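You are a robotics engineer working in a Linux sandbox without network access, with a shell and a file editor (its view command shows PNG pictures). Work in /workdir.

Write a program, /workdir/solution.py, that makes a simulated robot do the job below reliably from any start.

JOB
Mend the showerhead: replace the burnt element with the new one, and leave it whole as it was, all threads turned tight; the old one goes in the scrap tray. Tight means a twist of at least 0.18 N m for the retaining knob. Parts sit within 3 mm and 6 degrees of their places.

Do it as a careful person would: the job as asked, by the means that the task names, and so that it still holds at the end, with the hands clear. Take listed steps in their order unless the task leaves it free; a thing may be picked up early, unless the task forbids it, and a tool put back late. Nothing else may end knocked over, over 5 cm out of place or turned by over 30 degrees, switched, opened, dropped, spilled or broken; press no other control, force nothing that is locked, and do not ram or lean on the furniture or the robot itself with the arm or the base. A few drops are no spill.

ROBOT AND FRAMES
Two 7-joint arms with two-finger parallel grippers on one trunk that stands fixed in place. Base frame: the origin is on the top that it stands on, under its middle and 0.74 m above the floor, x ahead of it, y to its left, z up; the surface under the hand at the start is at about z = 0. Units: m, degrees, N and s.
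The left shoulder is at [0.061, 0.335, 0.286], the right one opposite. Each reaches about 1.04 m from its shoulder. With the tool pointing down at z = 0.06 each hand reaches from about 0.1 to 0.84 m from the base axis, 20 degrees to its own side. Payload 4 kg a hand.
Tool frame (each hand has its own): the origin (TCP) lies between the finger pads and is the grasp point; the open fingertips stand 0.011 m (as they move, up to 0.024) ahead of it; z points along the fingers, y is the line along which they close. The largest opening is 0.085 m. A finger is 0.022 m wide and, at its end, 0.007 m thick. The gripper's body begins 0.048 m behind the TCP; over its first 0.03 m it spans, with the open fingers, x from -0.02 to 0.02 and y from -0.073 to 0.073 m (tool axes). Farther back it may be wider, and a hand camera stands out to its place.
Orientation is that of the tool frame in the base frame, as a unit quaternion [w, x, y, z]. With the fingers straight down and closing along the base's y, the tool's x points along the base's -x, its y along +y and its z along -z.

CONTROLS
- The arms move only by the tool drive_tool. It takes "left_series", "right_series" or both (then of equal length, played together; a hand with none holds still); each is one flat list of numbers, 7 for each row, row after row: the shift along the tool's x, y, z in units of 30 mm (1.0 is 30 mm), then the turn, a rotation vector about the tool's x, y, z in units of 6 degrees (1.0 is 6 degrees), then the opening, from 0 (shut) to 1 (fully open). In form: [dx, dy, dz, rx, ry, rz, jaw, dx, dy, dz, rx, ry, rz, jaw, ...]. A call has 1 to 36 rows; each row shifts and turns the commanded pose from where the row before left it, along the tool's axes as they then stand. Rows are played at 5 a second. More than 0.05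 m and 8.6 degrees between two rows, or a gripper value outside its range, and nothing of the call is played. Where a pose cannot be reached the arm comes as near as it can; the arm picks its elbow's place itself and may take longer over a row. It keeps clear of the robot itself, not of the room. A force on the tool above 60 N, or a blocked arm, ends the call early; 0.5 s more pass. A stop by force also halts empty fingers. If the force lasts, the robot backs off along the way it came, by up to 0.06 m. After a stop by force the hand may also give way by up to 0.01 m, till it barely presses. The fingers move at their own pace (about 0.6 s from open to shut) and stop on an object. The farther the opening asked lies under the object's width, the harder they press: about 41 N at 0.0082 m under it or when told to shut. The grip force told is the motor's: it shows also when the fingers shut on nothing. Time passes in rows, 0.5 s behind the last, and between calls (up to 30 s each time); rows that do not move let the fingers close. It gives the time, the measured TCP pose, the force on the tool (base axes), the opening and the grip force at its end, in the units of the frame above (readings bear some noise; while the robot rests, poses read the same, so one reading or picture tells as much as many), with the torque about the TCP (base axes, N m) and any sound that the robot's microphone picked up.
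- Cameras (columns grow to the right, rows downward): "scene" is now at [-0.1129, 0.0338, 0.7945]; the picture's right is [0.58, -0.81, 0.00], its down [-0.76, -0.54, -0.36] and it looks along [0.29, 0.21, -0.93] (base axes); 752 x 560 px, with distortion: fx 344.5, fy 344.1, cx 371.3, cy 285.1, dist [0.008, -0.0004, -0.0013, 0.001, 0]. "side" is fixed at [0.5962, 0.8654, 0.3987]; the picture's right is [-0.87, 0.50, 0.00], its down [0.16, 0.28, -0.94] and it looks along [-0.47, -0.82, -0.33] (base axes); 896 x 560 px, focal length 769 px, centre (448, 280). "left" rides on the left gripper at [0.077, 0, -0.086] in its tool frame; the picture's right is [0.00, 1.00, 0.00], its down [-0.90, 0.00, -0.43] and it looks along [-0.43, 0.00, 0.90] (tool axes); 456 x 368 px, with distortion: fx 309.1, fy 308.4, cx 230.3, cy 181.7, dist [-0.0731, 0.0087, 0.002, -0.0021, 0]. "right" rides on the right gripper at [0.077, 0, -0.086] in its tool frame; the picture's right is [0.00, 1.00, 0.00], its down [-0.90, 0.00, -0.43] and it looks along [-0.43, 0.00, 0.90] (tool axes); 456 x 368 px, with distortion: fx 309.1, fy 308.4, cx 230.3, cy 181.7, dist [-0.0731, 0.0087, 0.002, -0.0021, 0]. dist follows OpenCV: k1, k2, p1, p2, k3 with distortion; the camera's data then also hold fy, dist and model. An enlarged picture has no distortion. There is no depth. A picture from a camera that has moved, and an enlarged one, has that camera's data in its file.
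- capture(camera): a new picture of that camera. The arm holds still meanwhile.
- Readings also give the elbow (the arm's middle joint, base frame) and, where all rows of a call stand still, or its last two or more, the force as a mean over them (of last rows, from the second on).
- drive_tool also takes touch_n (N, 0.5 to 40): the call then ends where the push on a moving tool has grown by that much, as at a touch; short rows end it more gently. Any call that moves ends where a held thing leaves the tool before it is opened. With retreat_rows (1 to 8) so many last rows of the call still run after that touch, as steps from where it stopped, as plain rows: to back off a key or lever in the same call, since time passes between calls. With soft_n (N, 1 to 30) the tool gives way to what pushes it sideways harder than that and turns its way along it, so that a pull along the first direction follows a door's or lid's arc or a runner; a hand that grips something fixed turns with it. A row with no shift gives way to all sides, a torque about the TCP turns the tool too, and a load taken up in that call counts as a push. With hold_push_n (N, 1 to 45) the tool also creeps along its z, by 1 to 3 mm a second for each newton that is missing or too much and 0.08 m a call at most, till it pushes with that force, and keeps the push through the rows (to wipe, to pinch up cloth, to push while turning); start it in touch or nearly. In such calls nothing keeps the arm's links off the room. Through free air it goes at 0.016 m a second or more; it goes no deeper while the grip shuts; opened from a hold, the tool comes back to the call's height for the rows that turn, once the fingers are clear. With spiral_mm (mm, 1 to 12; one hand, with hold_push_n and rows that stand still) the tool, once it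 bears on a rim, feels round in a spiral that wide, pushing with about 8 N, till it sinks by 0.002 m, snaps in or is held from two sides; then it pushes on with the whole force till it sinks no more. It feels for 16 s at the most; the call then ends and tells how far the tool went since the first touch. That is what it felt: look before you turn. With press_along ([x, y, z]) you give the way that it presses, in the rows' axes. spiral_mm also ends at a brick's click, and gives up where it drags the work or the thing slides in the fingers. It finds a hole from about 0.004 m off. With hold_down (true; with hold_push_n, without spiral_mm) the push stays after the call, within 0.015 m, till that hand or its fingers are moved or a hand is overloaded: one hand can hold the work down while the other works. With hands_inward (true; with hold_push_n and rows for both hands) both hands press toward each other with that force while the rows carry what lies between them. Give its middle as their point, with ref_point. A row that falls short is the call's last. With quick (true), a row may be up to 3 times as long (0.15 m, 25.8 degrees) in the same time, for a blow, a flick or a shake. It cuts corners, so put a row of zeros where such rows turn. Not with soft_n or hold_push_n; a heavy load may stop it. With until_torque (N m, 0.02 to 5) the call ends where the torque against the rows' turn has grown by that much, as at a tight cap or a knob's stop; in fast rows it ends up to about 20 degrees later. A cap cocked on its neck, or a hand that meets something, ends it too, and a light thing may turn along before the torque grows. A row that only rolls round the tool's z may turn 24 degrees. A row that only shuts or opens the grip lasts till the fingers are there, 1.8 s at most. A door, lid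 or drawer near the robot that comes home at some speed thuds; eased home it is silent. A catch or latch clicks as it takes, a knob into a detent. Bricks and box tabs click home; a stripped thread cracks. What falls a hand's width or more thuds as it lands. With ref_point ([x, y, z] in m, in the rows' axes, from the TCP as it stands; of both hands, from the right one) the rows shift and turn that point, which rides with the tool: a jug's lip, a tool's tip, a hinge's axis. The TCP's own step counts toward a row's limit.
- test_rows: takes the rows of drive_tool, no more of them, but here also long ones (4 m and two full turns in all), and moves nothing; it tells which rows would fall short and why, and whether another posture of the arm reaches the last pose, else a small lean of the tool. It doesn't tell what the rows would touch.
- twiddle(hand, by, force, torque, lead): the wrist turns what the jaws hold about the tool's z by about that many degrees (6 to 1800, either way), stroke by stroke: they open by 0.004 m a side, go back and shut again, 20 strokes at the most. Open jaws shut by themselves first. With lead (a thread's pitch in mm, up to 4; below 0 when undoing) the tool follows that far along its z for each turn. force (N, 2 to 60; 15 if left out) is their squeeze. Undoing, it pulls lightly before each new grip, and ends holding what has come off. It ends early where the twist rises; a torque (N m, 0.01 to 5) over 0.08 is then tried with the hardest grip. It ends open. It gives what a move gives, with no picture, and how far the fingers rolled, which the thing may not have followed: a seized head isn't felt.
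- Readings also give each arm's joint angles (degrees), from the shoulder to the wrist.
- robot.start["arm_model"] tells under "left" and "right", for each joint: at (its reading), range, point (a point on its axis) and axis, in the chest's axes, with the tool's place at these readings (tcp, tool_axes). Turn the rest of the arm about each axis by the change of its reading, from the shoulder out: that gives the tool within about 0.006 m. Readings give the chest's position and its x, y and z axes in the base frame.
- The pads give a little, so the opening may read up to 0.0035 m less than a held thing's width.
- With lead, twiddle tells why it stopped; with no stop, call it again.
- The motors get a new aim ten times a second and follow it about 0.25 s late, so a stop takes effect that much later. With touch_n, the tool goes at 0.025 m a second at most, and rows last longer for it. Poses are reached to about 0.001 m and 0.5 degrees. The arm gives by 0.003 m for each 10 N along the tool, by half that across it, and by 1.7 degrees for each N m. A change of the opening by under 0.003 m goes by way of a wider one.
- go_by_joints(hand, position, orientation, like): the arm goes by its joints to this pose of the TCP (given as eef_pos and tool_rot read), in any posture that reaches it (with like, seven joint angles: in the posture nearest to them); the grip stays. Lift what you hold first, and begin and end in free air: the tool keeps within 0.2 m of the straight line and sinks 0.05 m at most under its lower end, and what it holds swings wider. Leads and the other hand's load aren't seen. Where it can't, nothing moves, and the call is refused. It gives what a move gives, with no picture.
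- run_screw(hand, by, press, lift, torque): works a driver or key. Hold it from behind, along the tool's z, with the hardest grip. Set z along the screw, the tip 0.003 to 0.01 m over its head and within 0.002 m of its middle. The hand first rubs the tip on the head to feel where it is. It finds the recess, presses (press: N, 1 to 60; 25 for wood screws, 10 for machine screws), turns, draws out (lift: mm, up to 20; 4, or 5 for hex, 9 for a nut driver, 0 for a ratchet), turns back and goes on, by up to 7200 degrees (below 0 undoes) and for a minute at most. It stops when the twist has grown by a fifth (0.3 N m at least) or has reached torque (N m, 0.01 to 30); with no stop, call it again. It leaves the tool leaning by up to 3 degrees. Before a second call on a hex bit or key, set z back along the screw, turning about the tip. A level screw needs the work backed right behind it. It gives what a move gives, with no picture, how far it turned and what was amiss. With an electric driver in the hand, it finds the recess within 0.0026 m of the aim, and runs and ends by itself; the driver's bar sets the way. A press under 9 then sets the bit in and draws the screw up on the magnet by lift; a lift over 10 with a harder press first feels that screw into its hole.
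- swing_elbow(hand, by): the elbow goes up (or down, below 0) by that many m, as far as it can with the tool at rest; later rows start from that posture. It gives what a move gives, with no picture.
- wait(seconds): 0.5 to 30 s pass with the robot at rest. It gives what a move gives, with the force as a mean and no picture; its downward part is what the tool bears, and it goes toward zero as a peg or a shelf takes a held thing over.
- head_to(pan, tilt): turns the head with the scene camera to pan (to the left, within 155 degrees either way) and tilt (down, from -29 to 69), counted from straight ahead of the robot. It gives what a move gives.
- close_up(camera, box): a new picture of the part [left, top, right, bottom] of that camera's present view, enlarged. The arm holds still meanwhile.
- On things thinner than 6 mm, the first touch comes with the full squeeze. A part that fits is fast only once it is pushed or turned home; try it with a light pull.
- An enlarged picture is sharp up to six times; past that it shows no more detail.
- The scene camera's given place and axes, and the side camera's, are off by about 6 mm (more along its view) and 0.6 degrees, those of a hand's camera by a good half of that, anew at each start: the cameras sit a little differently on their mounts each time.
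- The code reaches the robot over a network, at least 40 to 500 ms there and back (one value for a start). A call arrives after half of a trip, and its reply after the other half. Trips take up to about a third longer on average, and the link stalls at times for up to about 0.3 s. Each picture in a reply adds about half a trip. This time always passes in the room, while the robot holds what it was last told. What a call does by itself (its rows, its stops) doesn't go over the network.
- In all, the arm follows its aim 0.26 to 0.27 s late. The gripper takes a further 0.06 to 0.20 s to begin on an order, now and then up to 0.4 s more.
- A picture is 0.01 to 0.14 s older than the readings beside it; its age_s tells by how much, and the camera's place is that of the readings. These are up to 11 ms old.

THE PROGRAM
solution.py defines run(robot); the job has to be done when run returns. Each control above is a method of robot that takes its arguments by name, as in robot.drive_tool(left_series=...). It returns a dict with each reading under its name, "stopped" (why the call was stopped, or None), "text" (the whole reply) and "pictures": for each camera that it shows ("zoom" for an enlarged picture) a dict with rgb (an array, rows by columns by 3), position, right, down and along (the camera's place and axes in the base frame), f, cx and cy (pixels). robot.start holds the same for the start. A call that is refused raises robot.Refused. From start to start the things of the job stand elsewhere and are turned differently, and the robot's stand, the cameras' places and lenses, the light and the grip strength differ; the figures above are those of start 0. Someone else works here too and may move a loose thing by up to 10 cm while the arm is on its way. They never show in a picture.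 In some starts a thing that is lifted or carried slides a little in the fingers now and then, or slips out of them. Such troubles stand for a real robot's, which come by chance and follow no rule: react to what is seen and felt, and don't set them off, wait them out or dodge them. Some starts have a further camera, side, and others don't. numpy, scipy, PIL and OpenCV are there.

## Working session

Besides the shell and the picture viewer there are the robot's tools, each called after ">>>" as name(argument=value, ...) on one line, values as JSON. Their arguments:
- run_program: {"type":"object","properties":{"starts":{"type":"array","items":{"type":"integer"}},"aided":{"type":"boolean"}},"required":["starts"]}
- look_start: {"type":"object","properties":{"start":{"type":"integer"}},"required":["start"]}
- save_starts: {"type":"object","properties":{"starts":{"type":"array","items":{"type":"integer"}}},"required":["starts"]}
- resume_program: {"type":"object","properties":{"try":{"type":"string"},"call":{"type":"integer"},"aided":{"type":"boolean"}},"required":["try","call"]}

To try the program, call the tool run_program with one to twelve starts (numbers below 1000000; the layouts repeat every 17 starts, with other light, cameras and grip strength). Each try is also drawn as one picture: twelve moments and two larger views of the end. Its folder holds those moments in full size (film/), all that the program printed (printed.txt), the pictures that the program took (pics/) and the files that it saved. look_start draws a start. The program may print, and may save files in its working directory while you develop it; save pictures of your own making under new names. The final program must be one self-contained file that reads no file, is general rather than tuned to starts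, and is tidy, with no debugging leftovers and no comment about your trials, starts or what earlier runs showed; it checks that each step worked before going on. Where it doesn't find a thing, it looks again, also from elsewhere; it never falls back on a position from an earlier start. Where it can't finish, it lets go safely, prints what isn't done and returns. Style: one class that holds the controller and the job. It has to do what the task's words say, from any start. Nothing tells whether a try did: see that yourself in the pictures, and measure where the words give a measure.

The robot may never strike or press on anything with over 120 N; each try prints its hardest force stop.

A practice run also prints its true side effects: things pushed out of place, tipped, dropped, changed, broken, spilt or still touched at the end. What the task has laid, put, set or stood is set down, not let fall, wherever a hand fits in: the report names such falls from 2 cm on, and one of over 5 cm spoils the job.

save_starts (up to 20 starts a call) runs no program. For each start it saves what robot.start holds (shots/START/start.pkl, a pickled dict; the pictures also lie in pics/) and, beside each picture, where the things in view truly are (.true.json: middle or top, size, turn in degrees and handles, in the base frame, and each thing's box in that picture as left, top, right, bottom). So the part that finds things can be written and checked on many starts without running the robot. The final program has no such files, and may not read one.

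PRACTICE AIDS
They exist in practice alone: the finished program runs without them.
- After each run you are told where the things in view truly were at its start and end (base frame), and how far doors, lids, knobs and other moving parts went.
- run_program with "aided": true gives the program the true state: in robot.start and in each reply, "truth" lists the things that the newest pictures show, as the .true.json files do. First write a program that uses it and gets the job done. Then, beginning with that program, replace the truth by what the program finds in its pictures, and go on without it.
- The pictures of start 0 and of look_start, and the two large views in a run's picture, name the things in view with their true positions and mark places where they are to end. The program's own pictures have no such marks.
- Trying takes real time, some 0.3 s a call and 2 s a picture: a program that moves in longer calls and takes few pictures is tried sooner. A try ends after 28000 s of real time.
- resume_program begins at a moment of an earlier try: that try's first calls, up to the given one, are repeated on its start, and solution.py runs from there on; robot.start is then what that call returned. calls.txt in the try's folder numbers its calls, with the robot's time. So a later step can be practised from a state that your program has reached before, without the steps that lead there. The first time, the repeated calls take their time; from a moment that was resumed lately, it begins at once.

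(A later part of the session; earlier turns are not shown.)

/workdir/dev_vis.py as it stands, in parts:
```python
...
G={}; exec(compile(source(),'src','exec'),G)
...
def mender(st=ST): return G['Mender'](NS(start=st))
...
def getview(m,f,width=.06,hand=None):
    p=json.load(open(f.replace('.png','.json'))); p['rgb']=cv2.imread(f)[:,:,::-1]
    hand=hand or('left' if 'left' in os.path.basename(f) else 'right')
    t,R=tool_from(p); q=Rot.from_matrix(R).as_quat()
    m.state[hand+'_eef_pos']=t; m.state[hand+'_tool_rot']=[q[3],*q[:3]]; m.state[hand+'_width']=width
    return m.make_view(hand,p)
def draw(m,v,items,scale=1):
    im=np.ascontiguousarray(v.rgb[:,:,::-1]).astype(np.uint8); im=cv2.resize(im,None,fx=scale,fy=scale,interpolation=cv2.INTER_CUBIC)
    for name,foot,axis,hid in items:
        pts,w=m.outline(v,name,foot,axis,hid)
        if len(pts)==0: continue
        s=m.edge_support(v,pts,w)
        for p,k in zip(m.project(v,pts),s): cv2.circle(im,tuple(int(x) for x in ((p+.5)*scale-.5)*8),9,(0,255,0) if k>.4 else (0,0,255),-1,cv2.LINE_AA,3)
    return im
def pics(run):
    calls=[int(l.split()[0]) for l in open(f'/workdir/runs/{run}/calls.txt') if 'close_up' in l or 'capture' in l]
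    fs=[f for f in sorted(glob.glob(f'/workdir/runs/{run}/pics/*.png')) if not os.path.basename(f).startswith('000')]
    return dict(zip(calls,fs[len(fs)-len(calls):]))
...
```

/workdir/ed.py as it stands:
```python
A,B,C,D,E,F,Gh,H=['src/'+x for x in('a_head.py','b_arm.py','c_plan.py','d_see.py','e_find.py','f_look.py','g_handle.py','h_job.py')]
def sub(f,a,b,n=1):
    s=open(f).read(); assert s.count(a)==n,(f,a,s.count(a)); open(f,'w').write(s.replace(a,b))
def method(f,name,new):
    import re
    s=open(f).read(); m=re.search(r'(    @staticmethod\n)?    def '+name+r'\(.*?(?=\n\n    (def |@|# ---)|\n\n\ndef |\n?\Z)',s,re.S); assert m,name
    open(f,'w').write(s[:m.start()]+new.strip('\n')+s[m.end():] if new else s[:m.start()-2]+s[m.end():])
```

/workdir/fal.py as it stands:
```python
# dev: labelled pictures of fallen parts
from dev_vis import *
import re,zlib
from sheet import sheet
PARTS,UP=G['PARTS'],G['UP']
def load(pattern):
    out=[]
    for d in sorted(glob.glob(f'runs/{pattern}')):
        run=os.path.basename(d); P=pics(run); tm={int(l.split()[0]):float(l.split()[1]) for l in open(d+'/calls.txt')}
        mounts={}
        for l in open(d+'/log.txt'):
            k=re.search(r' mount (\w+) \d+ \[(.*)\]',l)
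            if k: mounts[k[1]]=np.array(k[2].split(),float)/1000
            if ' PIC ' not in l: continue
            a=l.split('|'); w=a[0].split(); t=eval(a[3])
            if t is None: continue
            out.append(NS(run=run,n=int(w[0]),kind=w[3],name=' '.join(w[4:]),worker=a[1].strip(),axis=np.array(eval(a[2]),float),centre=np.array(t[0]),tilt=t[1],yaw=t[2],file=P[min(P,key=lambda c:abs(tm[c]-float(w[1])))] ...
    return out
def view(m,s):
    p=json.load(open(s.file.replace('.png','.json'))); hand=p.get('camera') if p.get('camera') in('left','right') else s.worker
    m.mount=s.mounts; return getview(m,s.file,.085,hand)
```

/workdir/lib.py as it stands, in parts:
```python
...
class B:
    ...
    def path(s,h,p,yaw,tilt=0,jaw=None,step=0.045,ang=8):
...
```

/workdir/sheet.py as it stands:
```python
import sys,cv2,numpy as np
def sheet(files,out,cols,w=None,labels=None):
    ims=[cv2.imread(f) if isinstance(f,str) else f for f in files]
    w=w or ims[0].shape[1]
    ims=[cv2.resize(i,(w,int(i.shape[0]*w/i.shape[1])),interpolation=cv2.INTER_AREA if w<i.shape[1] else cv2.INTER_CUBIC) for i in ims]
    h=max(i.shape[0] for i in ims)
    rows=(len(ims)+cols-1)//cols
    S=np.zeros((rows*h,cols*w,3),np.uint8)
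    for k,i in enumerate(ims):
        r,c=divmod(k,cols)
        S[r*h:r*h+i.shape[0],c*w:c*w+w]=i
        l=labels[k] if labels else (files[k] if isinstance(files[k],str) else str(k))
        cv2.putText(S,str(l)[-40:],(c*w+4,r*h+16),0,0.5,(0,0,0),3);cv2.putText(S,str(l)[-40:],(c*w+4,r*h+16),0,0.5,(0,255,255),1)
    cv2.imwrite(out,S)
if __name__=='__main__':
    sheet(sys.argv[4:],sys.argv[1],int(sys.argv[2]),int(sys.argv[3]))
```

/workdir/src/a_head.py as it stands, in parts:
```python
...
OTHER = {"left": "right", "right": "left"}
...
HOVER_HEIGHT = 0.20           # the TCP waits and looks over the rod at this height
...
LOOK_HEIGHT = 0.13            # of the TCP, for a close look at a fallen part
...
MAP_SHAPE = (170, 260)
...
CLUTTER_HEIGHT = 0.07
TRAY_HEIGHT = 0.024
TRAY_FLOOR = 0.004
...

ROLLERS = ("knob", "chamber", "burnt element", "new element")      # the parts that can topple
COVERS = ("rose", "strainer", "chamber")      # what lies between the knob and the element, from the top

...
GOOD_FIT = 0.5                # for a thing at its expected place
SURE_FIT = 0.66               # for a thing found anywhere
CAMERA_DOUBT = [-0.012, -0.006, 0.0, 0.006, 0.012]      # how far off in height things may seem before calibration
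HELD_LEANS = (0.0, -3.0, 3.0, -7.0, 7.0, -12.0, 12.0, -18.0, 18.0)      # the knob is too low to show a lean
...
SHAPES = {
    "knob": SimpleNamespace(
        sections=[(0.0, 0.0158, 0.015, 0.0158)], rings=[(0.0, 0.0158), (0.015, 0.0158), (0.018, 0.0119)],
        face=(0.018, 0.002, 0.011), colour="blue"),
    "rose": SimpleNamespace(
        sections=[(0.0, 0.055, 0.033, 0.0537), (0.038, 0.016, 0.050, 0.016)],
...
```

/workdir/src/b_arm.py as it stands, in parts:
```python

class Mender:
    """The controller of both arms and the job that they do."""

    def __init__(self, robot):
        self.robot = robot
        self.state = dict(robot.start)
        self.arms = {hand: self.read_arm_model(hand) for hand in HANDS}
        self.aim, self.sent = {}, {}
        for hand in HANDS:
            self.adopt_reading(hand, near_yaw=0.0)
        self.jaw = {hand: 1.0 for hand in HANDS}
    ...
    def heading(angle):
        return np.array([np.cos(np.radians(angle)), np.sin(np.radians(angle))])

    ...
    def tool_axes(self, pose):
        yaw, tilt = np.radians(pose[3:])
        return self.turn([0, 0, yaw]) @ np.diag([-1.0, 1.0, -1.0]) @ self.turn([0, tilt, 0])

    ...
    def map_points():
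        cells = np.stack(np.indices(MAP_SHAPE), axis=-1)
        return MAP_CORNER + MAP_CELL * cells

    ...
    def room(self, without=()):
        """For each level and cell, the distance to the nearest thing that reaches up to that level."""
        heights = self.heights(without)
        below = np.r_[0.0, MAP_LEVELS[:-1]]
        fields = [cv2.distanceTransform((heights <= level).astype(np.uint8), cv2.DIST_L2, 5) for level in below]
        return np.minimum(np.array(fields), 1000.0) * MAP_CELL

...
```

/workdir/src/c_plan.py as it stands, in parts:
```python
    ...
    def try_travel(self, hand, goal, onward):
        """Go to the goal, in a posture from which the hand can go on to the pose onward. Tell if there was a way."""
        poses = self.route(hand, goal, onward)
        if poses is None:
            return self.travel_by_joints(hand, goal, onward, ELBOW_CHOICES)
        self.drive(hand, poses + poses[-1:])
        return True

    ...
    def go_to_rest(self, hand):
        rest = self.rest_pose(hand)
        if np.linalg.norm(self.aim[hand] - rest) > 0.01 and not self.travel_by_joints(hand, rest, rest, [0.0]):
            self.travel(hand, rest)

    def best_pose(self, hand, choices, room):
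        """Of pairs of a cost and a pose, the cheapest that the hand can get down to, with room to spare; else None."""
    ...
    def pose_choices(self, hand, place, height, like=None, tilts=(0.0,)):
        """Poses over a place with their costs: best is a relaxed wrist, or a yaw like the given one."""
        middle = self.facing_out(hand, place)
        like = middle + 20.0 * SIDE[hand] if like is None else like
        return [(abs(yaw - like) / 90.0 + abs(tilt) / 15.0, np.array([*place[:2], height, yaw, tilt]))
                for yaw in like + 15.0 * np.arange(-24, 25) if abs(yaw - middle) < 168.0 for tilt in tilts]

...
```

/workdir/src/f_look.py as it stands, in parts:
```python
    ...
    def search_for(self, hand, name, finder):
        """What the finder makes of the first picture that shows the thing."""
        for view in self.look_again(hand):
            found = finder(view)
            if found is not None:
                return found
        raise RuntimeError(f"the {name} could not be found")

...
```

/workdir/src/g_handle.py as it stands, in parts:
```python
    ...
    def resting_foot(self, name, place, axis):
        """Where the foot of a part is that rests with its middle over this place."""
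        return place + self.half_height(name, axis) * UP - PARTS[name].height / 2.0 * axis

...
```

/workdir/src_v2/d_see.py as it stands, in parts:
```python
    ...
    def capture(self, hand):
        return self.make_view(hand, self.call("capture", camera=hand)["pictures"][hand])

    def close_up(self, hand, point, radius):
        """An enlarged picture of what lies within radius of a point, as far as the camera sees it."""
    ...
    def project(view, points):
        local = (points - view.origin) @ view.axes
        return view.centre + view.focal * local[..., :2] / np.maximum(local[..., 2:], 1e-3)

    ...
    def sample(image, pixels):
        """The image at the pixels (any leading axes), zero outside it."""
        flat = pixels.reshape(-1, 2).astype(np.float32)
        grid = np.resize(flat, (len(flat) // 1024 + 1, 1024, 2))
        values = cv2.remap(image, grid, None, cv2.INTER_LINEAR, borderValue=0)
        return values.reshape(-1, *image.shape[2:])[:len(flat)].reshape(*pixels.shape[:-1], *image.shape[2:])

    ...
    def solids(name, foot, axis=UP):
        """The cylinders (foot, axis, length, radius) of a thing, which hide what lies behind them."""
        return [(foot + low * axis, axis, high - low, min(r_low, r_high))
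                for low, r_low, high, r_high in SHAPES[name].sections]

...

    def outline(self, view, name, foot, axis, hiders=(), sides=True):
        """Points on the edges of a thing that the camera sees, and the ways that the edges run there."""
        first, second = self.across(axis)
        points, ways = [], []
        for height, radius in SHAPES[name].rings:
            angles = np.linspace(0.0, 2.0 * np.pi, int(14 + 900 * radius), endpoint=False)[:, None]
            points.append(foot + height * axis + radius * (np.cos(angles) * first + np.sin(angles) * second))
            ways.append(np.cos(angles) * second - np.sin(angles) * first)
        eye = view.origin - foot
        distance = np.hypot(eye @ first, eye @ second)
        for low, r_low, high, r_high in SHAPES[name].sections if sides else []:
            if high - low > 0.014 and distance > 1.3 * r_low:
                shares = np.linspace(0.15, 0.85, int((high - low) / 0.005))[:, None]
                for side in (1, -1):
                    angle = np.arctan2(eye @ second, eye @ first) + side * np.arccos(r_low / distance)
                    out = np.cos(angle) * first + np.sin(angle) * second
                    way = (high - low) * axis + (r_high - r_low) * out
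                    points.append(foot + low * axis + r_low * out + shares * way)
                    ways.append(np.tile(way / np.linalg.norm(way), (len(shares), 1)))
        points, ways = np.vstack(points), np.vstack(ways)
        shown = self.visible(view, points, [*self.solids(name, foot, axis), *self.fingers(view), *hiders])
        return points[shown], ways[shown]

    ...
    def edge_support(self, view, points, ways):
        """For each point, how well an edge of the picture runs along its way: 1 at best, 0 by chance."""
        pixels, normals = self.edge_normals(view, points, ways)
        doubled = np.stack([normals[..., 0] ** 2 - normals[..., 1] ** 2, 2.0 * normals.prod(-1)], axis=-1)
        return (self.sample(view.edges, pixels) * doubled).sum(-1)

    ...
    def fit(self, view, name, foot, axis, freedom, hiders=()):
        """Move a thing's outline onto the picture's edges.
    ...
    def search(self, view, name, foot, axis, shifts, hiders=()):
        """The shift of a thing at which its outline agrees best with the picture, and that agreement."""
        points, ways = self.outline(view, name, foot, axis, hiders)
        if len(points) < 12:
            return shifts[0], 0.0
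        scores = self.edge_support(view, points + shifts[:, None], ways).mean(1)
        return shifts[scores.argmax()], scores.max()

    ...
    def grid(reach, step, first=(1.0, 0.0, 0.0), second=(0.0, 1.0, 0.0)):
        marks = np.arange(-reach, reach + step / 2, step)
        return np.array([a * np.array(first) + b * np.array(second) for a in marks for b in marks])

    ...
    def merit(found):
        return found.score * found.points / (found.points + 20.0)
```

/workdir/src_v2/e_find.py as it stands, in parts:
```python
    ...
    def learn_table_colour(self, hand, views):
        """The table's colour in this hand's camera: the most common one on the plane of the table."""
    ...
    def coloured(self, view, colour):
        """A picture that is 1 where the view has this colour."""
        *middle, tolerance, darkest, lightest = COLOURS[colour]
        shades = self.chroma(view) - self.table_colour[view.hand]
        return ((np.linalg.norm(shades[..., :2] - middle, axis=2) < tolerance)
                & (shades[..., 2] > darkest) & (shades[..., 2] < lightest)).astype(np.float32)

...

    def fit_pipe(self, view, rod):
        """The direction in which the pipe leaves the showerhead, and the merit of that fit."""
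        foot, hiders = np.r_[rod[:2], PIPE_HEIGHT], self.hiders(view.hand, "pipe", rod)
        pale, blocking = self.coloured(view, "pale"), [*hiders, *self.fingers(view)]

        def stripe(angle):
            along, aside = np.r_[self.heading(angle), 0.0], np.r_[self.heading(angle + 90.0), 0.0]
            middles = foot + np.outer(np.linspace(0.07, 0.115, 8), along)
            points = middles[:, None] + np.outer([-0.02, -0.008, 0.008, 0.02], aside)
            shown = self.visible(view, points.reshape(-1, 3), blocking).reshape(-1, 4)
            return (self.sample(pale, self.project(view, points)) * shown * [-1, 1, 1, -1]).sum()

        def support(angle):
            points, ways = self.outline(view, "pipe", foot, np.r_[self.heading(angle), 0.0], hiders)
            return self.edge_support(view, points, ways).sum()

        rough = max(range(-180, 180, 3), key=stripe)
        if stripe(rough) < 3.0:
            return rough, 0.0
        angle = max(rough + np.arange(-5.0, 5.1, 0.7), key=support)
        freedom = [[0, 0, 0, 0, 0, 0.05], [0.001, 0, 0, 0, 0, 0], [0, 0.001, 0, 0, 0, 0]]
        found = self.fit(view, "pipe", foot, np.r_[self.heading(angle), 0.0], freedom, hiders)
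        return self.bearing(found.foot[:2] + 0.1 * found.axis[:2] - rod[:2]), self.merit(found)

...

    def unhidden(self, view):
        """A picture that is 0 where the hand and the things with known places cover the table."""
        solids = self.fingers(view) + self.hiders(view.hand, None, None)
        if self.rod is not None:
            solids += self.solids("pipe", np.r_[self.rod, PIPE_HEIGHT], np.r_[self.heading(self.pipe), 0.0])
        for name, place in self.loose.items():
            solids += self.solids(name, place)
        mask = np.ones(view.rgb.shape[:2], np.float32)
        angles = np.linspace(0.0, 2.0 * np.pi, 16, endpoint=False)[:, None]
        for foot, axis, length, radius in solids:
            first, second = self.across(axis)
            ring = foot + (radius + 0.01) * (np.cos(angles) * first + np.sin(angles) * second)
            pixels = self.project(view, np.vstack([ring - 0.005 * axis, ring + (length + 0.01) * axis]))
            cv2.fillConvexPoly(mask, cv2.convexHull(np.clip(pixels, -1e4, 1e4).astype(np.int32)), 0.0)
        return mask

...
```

View /workdir/v/a.png

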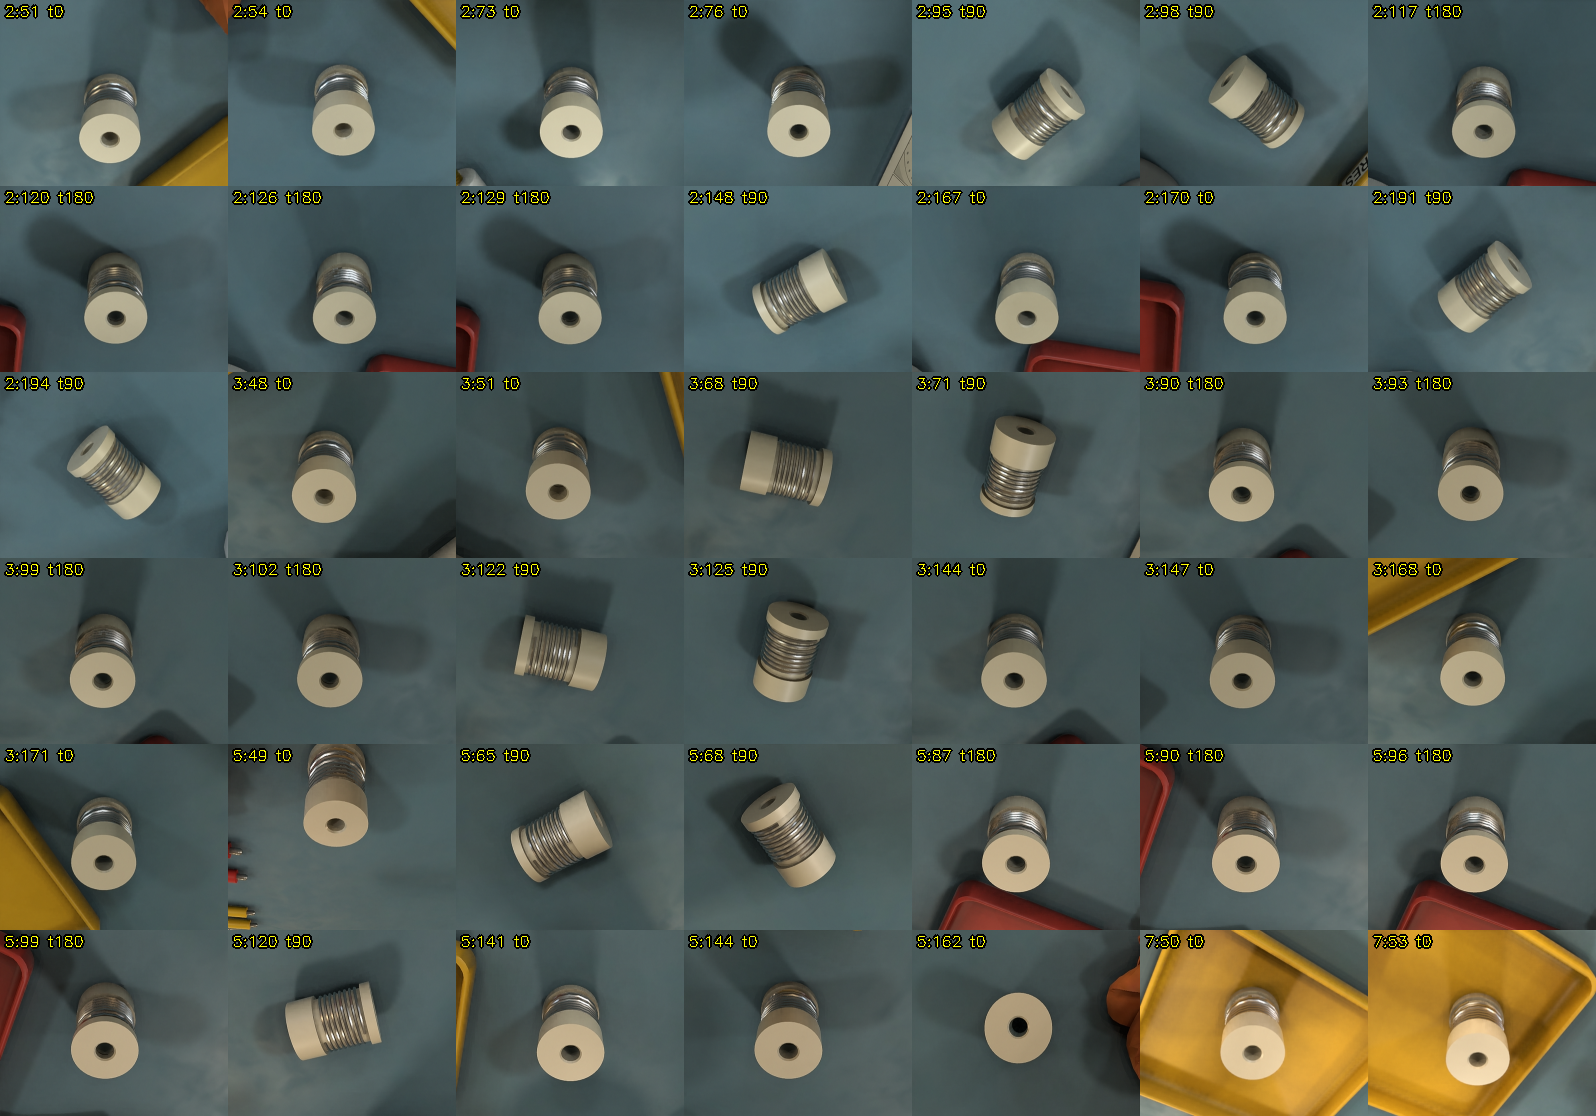

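```bash
cd /workdir && cat > /tmp/e5.py <<'EOF'
import sys; sys.path.insert(0,'/workdir')
from ed import *
sub(A,'''ROLLERS = ("knob", "chamber", "burnt element", "new element")      # the parts that can topple
''','')
sub(A,'''

class Mender:''','''
# The parts that can topple, with the edges (z, radius) that tell their ends apart.
END_MARKS = {"knob": [(0.0, 0.0045), (0.018, 0.0119)], "chamber": [(0.0, 0.022), (0.052, 0.0058)],
             "burnt element": [(0.005, 0.016)], "new element": [(0.005, 0.016)]}


class Mender:''')
sub(D,'''    def outline(self, view, name, foot, axis, hiders=(), sides=True):
        """Points on the edges of a thing that the camera sees, and the ways that the edges run there."""''','''    def outline(self, view, name, foot, axis, hiders=(), rings=None):
        """Points on the visible edges of a thing, or on these rings alone, and the ways that the edges run there."""''')
sub(D,'for height, radius in SHAPES[name].rings:','for height, radius in rings or SHAPES[name].rings:')
sub(D,'in SHAPES[name].sections if sides else []:','in [] if rings else SHAPES[name].sections:')
sub(E,'''    def unhidden(self, view):
        """A picture that is 0 where the hand and the things with known places cover the table."""''','''    def unhidden(self, view, without=None):
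        """A picture that is 0 where the hand and the things with known places, but for one, cover the table."""''')
sub(E,'''            solids += self.solids(name, place)
''','''            solids += self.solids(name, place) if name != without else []
''')
sub(E,'''    def fit_pipe(self, view, rod):''','''    def fit_resting(self, view, name, place, axis, hiders):
        """The fit of a part that rests near a place, about along this axis. It also tells the part's place."""
        freedom = np.diag([0.005, 0.005, 0.002, 0.0, 0.0, 0.1])[[0, 1, 2, 5]]
        found = self.fit(view, name, self.resting_foot(name, place, axis), axis, freedom, hiders)
        found.place = np.r_[(found.foot + PARTS[name].height / 2.0 * found.axis)[:2], place[2]]
        return found

    def find_fallen(self, view, name):
        """The best fit of a part that rests on an end or on its side, anywhere in the picture; else None."""
        points = np.dstack([self.map_points(), np.full(MAP_SHAPE, PARTS[name].radius)])
        cells = self.sample(self.coloured(view, SHAPES[name].colour) * self.unhidden(view, name),
                            self.project(view, points))
        spots = (ndimage.gaussian_filter(cells, 2.5) - ndimage.gaussian_filter(cells, 7.0)) * (
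            self.ground <= CLUTTER_HEIGHT)
        axes = [UP, -UP, *(np.r_[self.heading(angle), 0.0] for angle in range(0, 180, 10))]
        shifts, hiders, fits = self.grid(0.024, 0.0012), self.hiders(view.hand, name, None), []
        while spots.max() > 0.12 and len(fits) < 12:
            place = np.r_[points[np.unravel_index(spots.argmax(), MAP_SHAPE)][:2], TRAY_FLOOR / 2.0]
            spots[np.linalg.norm(points[..., :2] - place[:2], axis=-1) < 0.03] = 0.0
            starts = [(*self.search(view, name, self.resting_foot(name, place, axis), axis, shifts, hiders), axis)
                      for axis in axes]
            fits += [self.fit_resting(view, name, place + shift, axis, hiders)
                     for shift, _, axis in sorted(starts, key=lambda start: -start[1])[:4]]
        found = max(fits, key=self.merit, default=None)
        return found if found and self.merit(found) > FALLEN_FIT else None

    def tell_ends(self, view, name, found):
        """The fit of a fallen part in a close picture, with its axis toward its top; None if it is not borne out."""
        hiders, sides = self.hiders(view.hand, name, None), []
        for axis in (found.axis, -found.axis):
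            side = self.fit_resting(view, name, found.place, axis, hiders)
            marks = self.outline(view, name, side.foot, side.axis, hiders, END_MARKS[name])
            side.evidence = (self.edge_support(view, *marks) - 0.4).sum() + 3.0 * (axis @ self.fallen.get(name, UP))
            sides.append(side)
        found = max(sides, key=lambda side: side.evidence)
        found.sides = sides
        return found if found.score > GOOD_FIT else None

    def fit_pipe(self, view, rod):''')
sub(A,'''CAMERA_DOUBT =''','''FALLEN_FIT = 0.45             # for the merit of a part that may lie in any way
CAMERA_DOUBT =''')
EOF
grep -n "sides=" src/*.py; python /tmp/e5.py; cat > t35.py <<'EOF'
from fal import *
import sys,time
G['FALLEN_FIT']=0
S=load(sys.argv[1]); kind=sys.argv[2]; ims=[]; labs=[]; run=None
for s in S:
    if s.kind!=kind or (len(sys.argv)>3 and s.name!=sys.argv[3]): continue
    if s.run!=run:
        run=s.run; m=mender(); P=pics(run); fs=[P[c] for c in sorted(P)][:8]
        for h in('left','right'): m.learn_table_colour(h,[getview(m,f,.085,h) for f in fs if h in os.path.basename(f)])
        st=sorted(glob.glob(f'runs/{run}/state_*.pkl'))
    v=view(m,s); t=time.time()
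    if kind=='far':
        f=m.find_fallen(v,s.name)
    else:
        f0=NS(place=np.r_[s.centre[:2]+np.random.normal(0,.0007,2),.002],axis=s.axis if s.axis.any() else UP); m.fallen={s.name:0*UP}
        f=m.tell_ends(v,s.name,f0)
    if f is None: print(s.run,s.n,s.tilt,'NONE'); ims.append(draw(m,v,[])); labs.append('none'); continue
    err=(f.place-s.centre)[:2]*1000; ang=np.degrees(np.arccos(np.clip(f.axis@s.axis,-1,1)))
    bad=np.linalg.norm(err)>3 or (min(ang,180-ang) if kind=='far' else ang)>8
    print(s.run,s.n,s.name,s.tilt,'err',err.round(1),'ang',round(ang),'score',round(f.score,2),f.points,round(m.merit(f),2),[(round(k.evidence,1),round(k.score,2)) for k in getattr(f,'sides',[])],f'{time.time()-t:.1f}s','BAD' if bad else '')
    if bad: ims.append(draw(m,v,[(s.name,f.foot,f.axis,[])])); labs.append(f'{s.run[-2:]}:{s.n}')
if ims: sheet(ims[:12],'v/a.png',4,456,labels=labs)
EOF
OMP_NUM_THREADS=1 python t35.py '031_*' far
```

```text
src/d_see.py:109:    def outline(self, view, name, foot, axis, hiders=(), sides=True):Traceback (most recent call last):
  File "/tmp/e5.py", line 5, in <module>
    sub(A,'''
    ~~~^^^^^^
    
    
    ...<5 lines>...
    
    
    class Mender:''')
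    ^^^^^^^^^^^^^^^^^
  File "/workdir/ed.py", line 3, in sub
    s=open(f).read(); assert s.count(a)==n,(f,a,s.count(a)); open(f,'w').write(s.replace(a,b))
                             ^^^^^^^^^^^^^
AssertionError: ('src/a_head.py', '\n\nclass Mender:', 0)
Traceback (most recent call last):
  File "/workdir/t35.py", line 13, in <module>
    f=m.find_fallen(v,s.name)
  File "src", line 1357, in find_fallen
RuntimeError: the new element could not be found
```

```bash
cd /workdir && tail -5 src/a_head.py; head -4 src/b_arm.py; python - <<'EOF'
s=open('/tmp/e5.py').read()
i=s.index("sub(A,'''ROLLERS"); j=s.index("sub(D,'''    def outline")
s=s[:i]+'''sub(A,"""        rings=[(0.099, 0.015), (0.115, 0.015)]),
}
""","""        rings=[(0.099, 0.015), (0.115, 0.015)]),
}

# The parts that can topple, with the edges (z, radius) that tell their ends apart.
END_MARKS = {"knob": [(0.0, 0.0045), (0.018, 0.0119)], "chamber": [(0.0, 0.022), (0.052, 0.0058)],
             "burnt element": [(0.005, 0.016)], "new element": [(0.005, 0.016)]}
""")
'''+s[j:]+'''
method(F,'find_fallen','')
method(F,'view_fallen',"""
    def look_choices(self, hand, place):
        \\"\\"\\"Poses, with their costs, from which a hand's camera looks at a place from the side and above.\\"\\"\\"
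        lens, choices = self.lenses[hand], []
        for height in (LOOK_HEIGHT, HOVER_HEIGHT):
            for cost, pose in self.pose_choices(hand, place, height, tilts=(0.0, -15.0)):
                eye, sight = (self.tool_axes(pose) @ np.c_[lens.origin, lens.axes[:, 2]]).T
                pose[:2] -= (eye - sight * (height + eye[2] - TRAY_HEIGHT) / sight[2])[:2]
                choices.append((cost + 10.0 * height, pose))
        return choices

    def view_fallen(self, name, place):
        \\"\\"\\"Look closely at a place where a part may lie in any way. Note how it lies, and tell whether it is there.\\"\\"\\"
        for hand in (self.worker, OTHER[self.worker]):
            choice = self.best_pose(hand, self.look_choices(hand, place), self.room())
            if choice is None:
                continue
            self.go_to_rest(OTHER[hand])
            self.jaw[hand] = 1.0
            found = self.try_travel(hand, choice[1], choice[1]) and self.find_fallen(self.capture(hand), name)
            found = found and self.tell_ends(self.close_up(hand, found.place + 0.02 * UP, 0.045), name, found)
            if found:
                self.loose[name], self.fallen[name] = found.place, found.axis
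                return True
        return False

    def find_on_table(self, hand, name):
        \\"\\"\\"Look all over the table for a part that has fallen, and closely at whatever seems to be it.\\"\\"\\"
        def finder(view):
            found = self.find_fallen(view, name)
            return found if found and self.view_fallen(name, found.place) else None

        if name in END_MARKS:
            self.search_for(hand, name, finder)
        else:
            self.loose[name] = self.search_for(hand, name, partial(self.find_loose, name=name)).foot
""")
sub(F,"""        hand, name = self.lost
""","""        hand, name = self.lost
        self.loose.pop(name, None)
        self.fallen.pop(name, None)
""")
sub(F,"""            self.loose[name] = self.search_for(hand, name, partial(self.find_loose, name=name)).foot
        self.lost = None
""","""            self.find_on_table(hand, name)
        self.lost = None
""")
sub(Gh,"""                self.find_fallen(self.worker, name)
""","""                self.lost = (self.worker, name)
                raise RuntimeError(f"the {name} is not where it was")
""")
'''
open('/tmp/e5.py','w').write(s)
EOF
python /tmp/e5.py && OMP_NUM_THREADS=1 python t35.py '031_*' far
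```

```text
    "pipe": SimpleNamespace(
        sections=[(0.055, 0.012, 0.099, 0.012), (0.099, 0.015, 0.115, 0.015)],
        rings=[(0.099, 0.015), (0.115, 0.015)]),
}


class Mender:
    """The controller of both arms and the job that they do."""

031_start1 53 new element 0 err [1.4 0. ] ang 0 score 0.87 78 0.69 [] 1.0s 
031_start2 57 new element 0 err [0.2 1.6] ang 0 score 0.81 80 0.65 [] 0.9s 
031_start2 79 new element 0 err [-2.3  0.2] ang 0 score 0.82 79 0.66 [] 0.9s 
031_start2 101 new element 90 err [-2.4 -0.2] ang 0 score 0.6 84 0.49 [] 1.3s 
031_start2 123 new element 180 err [-3. -0.] ang 180 score 0.77 80 0.62 [] 0.8s 
031_start2 132 new element 180 err [-2.8 -0.4] ang 180 score 0.93 71 0.73 [] 0.8s 
031_start2 151 new element 90 err [ 61.6 441.8] ang 146 score 0.49 70 0.38 [] 0.9s BAD
031_start2 173 new element 0 err [-1.8  0.2] ang 0 score 0.81 81 0.65 [] 1.1s 
031_start3 74 new element 90 err [-1.8  0.8] ang 1 score 0.58 86 0.47 [] 1.1s 
031_start3 96 new element 180 err [-1.5  0.3] ang 180 score 0.94 68 0.73 [] 1.2s 
031_start3 105 new element 180 err [-2.2  0.5] ang 180 score 0.82 78 0.66 [] 1.1s 
031_start3 128 new element 90 err [-147.2   84.8] ang 179 score 0.71 88 0.58 [] 1.2s BAD
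031_start3 150 new element 0 err [-1.7 -0.1] ang 0 score 0.82 78 0.65 [] 0.9s 
031_start4 57 new element 0 err [ 266.9 -439.8] ang 90 score 0.51 47 0.36 [] 1.1s BAD
031_start4 73 new element 0 err [  66.3 -258.9] ang 90 score 0.5 89 0.4 [] 1.2s BAD
031_start4 95 new element 0 err [-0.8  1.9] ang 0 score 0.91 74 0.72 [] 0.9s 
031_start4 117 new element 90 err [-1.6  0.1] ang 1 score 0.68 85 0.55 [] 1.2s 
031_start5 71 new element 90 err [-8.2  3.9] ang 89 score 0.54 86 0.44 [] 0.9s BAD
031_start5 93 new element 180 err [-1.1  0.1] ang 180 score 0.81 80 0.64 [] 1.0s 
031_start5 102 new element 180 err [-0.8  0.1] ang 180 score 0.8 80 0.64 [] 0.9s 
031_start5 123 new element 90 err [8.3 2.6] ang 86 score 0.56 85 0.45 [] 1.0s BAD
031_start6 74 new element 90 err [0.1 3.2] ang 168 score 0.46 86 0.37 [] 1.2s BAD
031_start6 97 new element 180 err [ 0.4 -0.8] ang 180 score 0.94 68 0.73 [] 1.1s 
031_start6 106 new element 180 err [0.5 1.1] ang 0 score 0.81 63 0.61 [] 1.0s 
031_start6 128 new element 90 err [-109.    68.1] ang 19 score 0.65 89 0.53 [] 1.2s BAD
031_start6 150 new element 0 err [1.5 0.8] ang 0 score 0.86 74 0.68 [] 0.9s 
031_start6 171 new element 90 err [ 5.2 -6.5] ang 90 score 0.58 68 0.45 [] 1.0s BAD
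031_start7 56 new element 0 err [-1.3 -0.8] ang 0 score 0.87 78 0.69 [] 1.0s 
031_start7 78 new element 0 err [-1.2  2.3] ang 0 score 0.93 72 0.73 [] 1.1s 
031_start7 103 new element 90 err [-11.6  -0.4] ang 96 score 0.66 87 0.53 [] 1.0s BAD
031_start7 125 new element 180 err [-1.4  3.7] ang 0 score 0.84 63 0.64 [] 1.0s BAD
031_start7 134 new element 180 err [-0.2  2.9] ang 180 score 0.79 78 0.63 [] 1.2s 
031_start7 156 new element 90 err [135.6  37.5] ang 28 score 0.78 34 0.49 [] 0.9s BAD
031_start7 178 new element 0 err [-1.8  3.5] ang 0 score 0.87 78 0.69 [] 0.9s BAD
031_start7 202 new element 0 err [-0.5 -0.2] ang 90 score 0.84 81 0.67 [] 1.1s BAD
031_start8 57 new element 0 err [ 2.6 -0.5] ang 0 score 0.87 78 0.69 [] 1.0s 
031_start8 80 new element 90 err [-2.   1.7] ang 0 score 0.62 86 0.5 [] 1.0s 
031_start8 133 new element 90 err [8.1 0.8] ang 88 score 0.59 60 0.44 [] 0.9s BAD
031_start8 155 new element 0 err [-2.4  0.6] ang 0 score 0.88 77 0.7 [] 0.8s 
031_start8 179 new element 0 err [-1.8 -0.3] ang 90 score 0.94 66 0.72 [] 1.2s BAD
```

View /workdir/v/a.png

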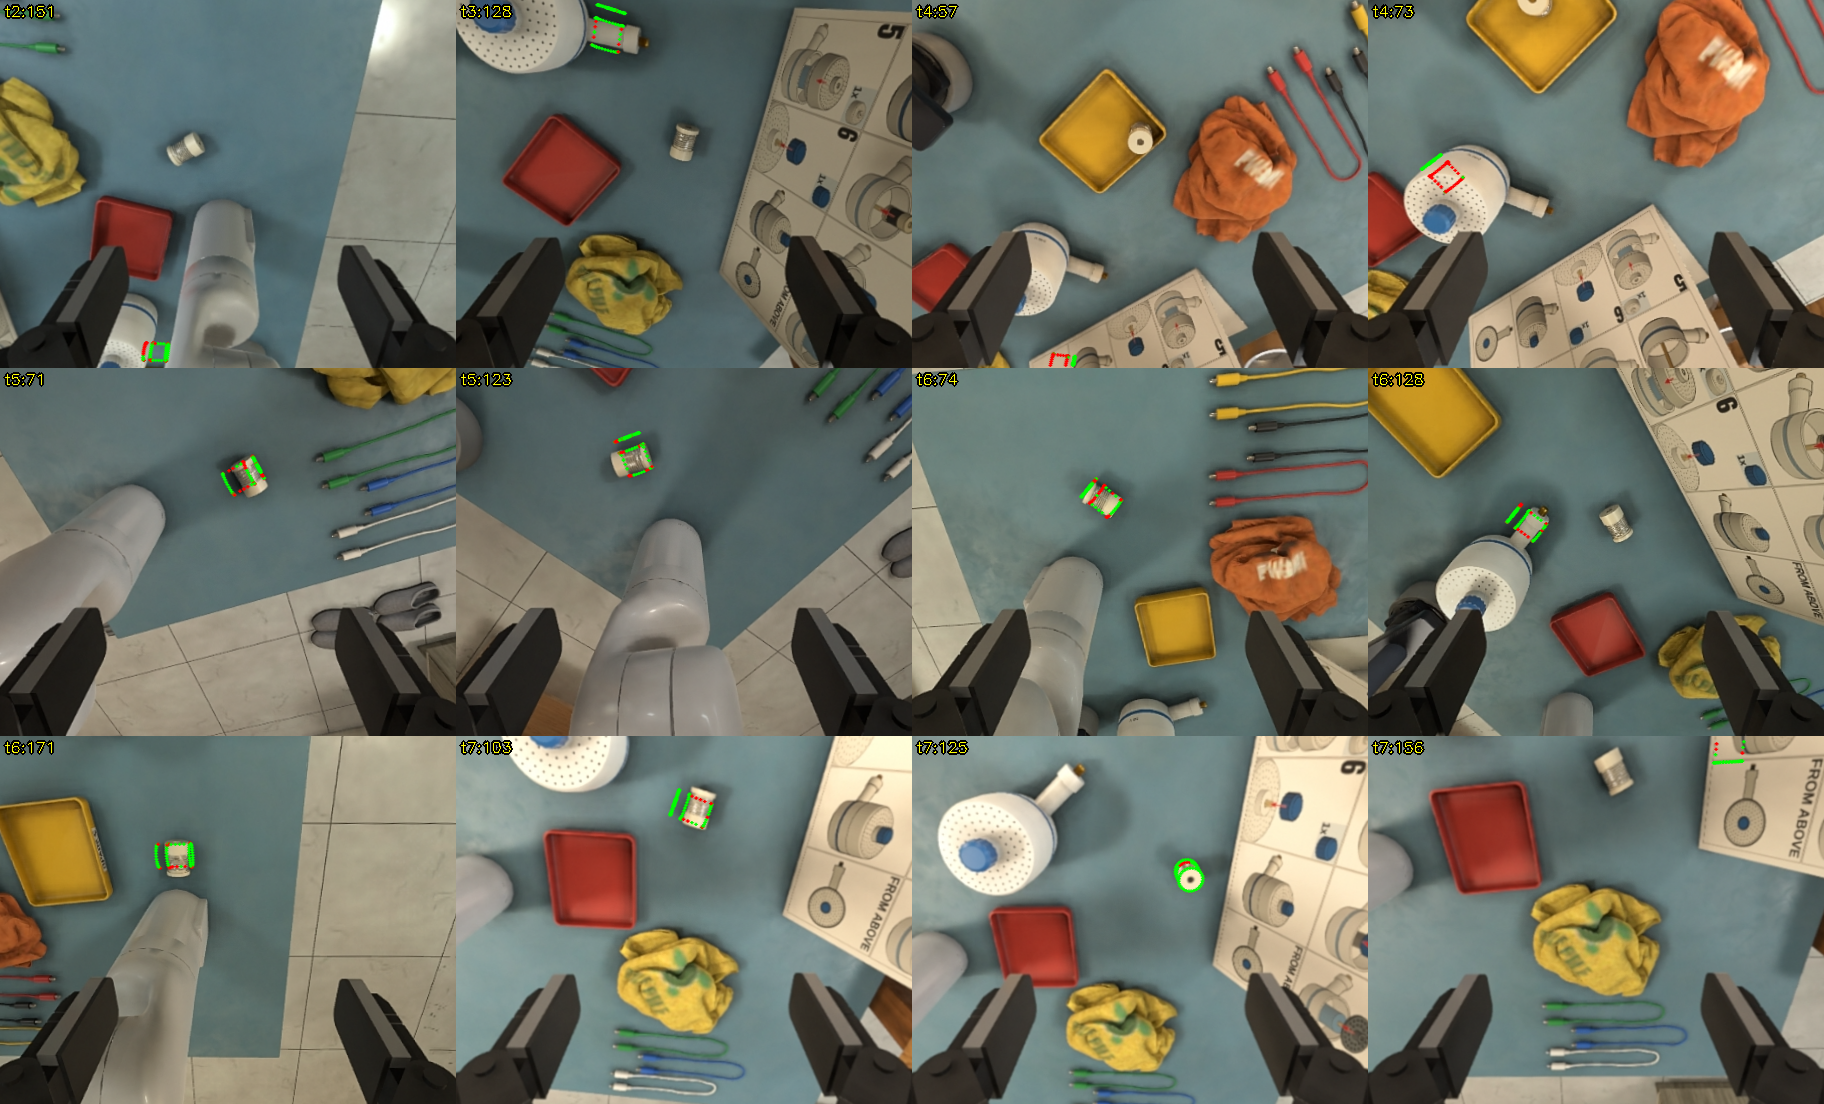

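```bash
cd /workdir; ls; wc -l src/*.py
```

```text
cam.py
d1.py
d2.py
d3.py
d4.py
d5.py
dev_truth.py
dev_vis.py
e1.py
e10.py
e11.py
e12.py
e13.py
e14.py
e15.py
e2.py
e3.py
e4.py
e5.py
e6.py
e7.py
e8.py
e9.py
ed.py
fal.py
final_v1.py
final_v2.py
kin.py
layouts.py
lib.py
lint.py
log.txt
mk.sh
mkdev.sh
mkmaps.py
mock.py
mount3.npy
p1.py
p2.py
p3.py
p4.py
p5.py
pics
runs
s1.txt
s2.txt
sheet.py
shots
sim.py
sim2.py
sim3.py
solution.py
src
src_v2
start0
summ.py
t1.py
t10.py
t11.py
t12.py
t13.py
t14.py
t15.py
t16.py
t17.py
t18.py
t19.py
t2.py
t20.py
t21.py
t22.py
t23.py
t24.py
t25.py
t26.py
t27.py
t28.py
t29.py
t3.py
t30.py
t31.py
t32.py
t33.py
t34.py
t35.py
t4.py
t5.py
t6.py
t7.py
t8.py
t9.py
v
   160 src/a_head.py
   325 src/b_arm.py
   200 src/c_plan.py
   245 src/d_see.py
   269 src/e_find.py
   246 src/f_look.py
   412 src/g_handle.py
   223 src/h_job.py
  2080 total
```

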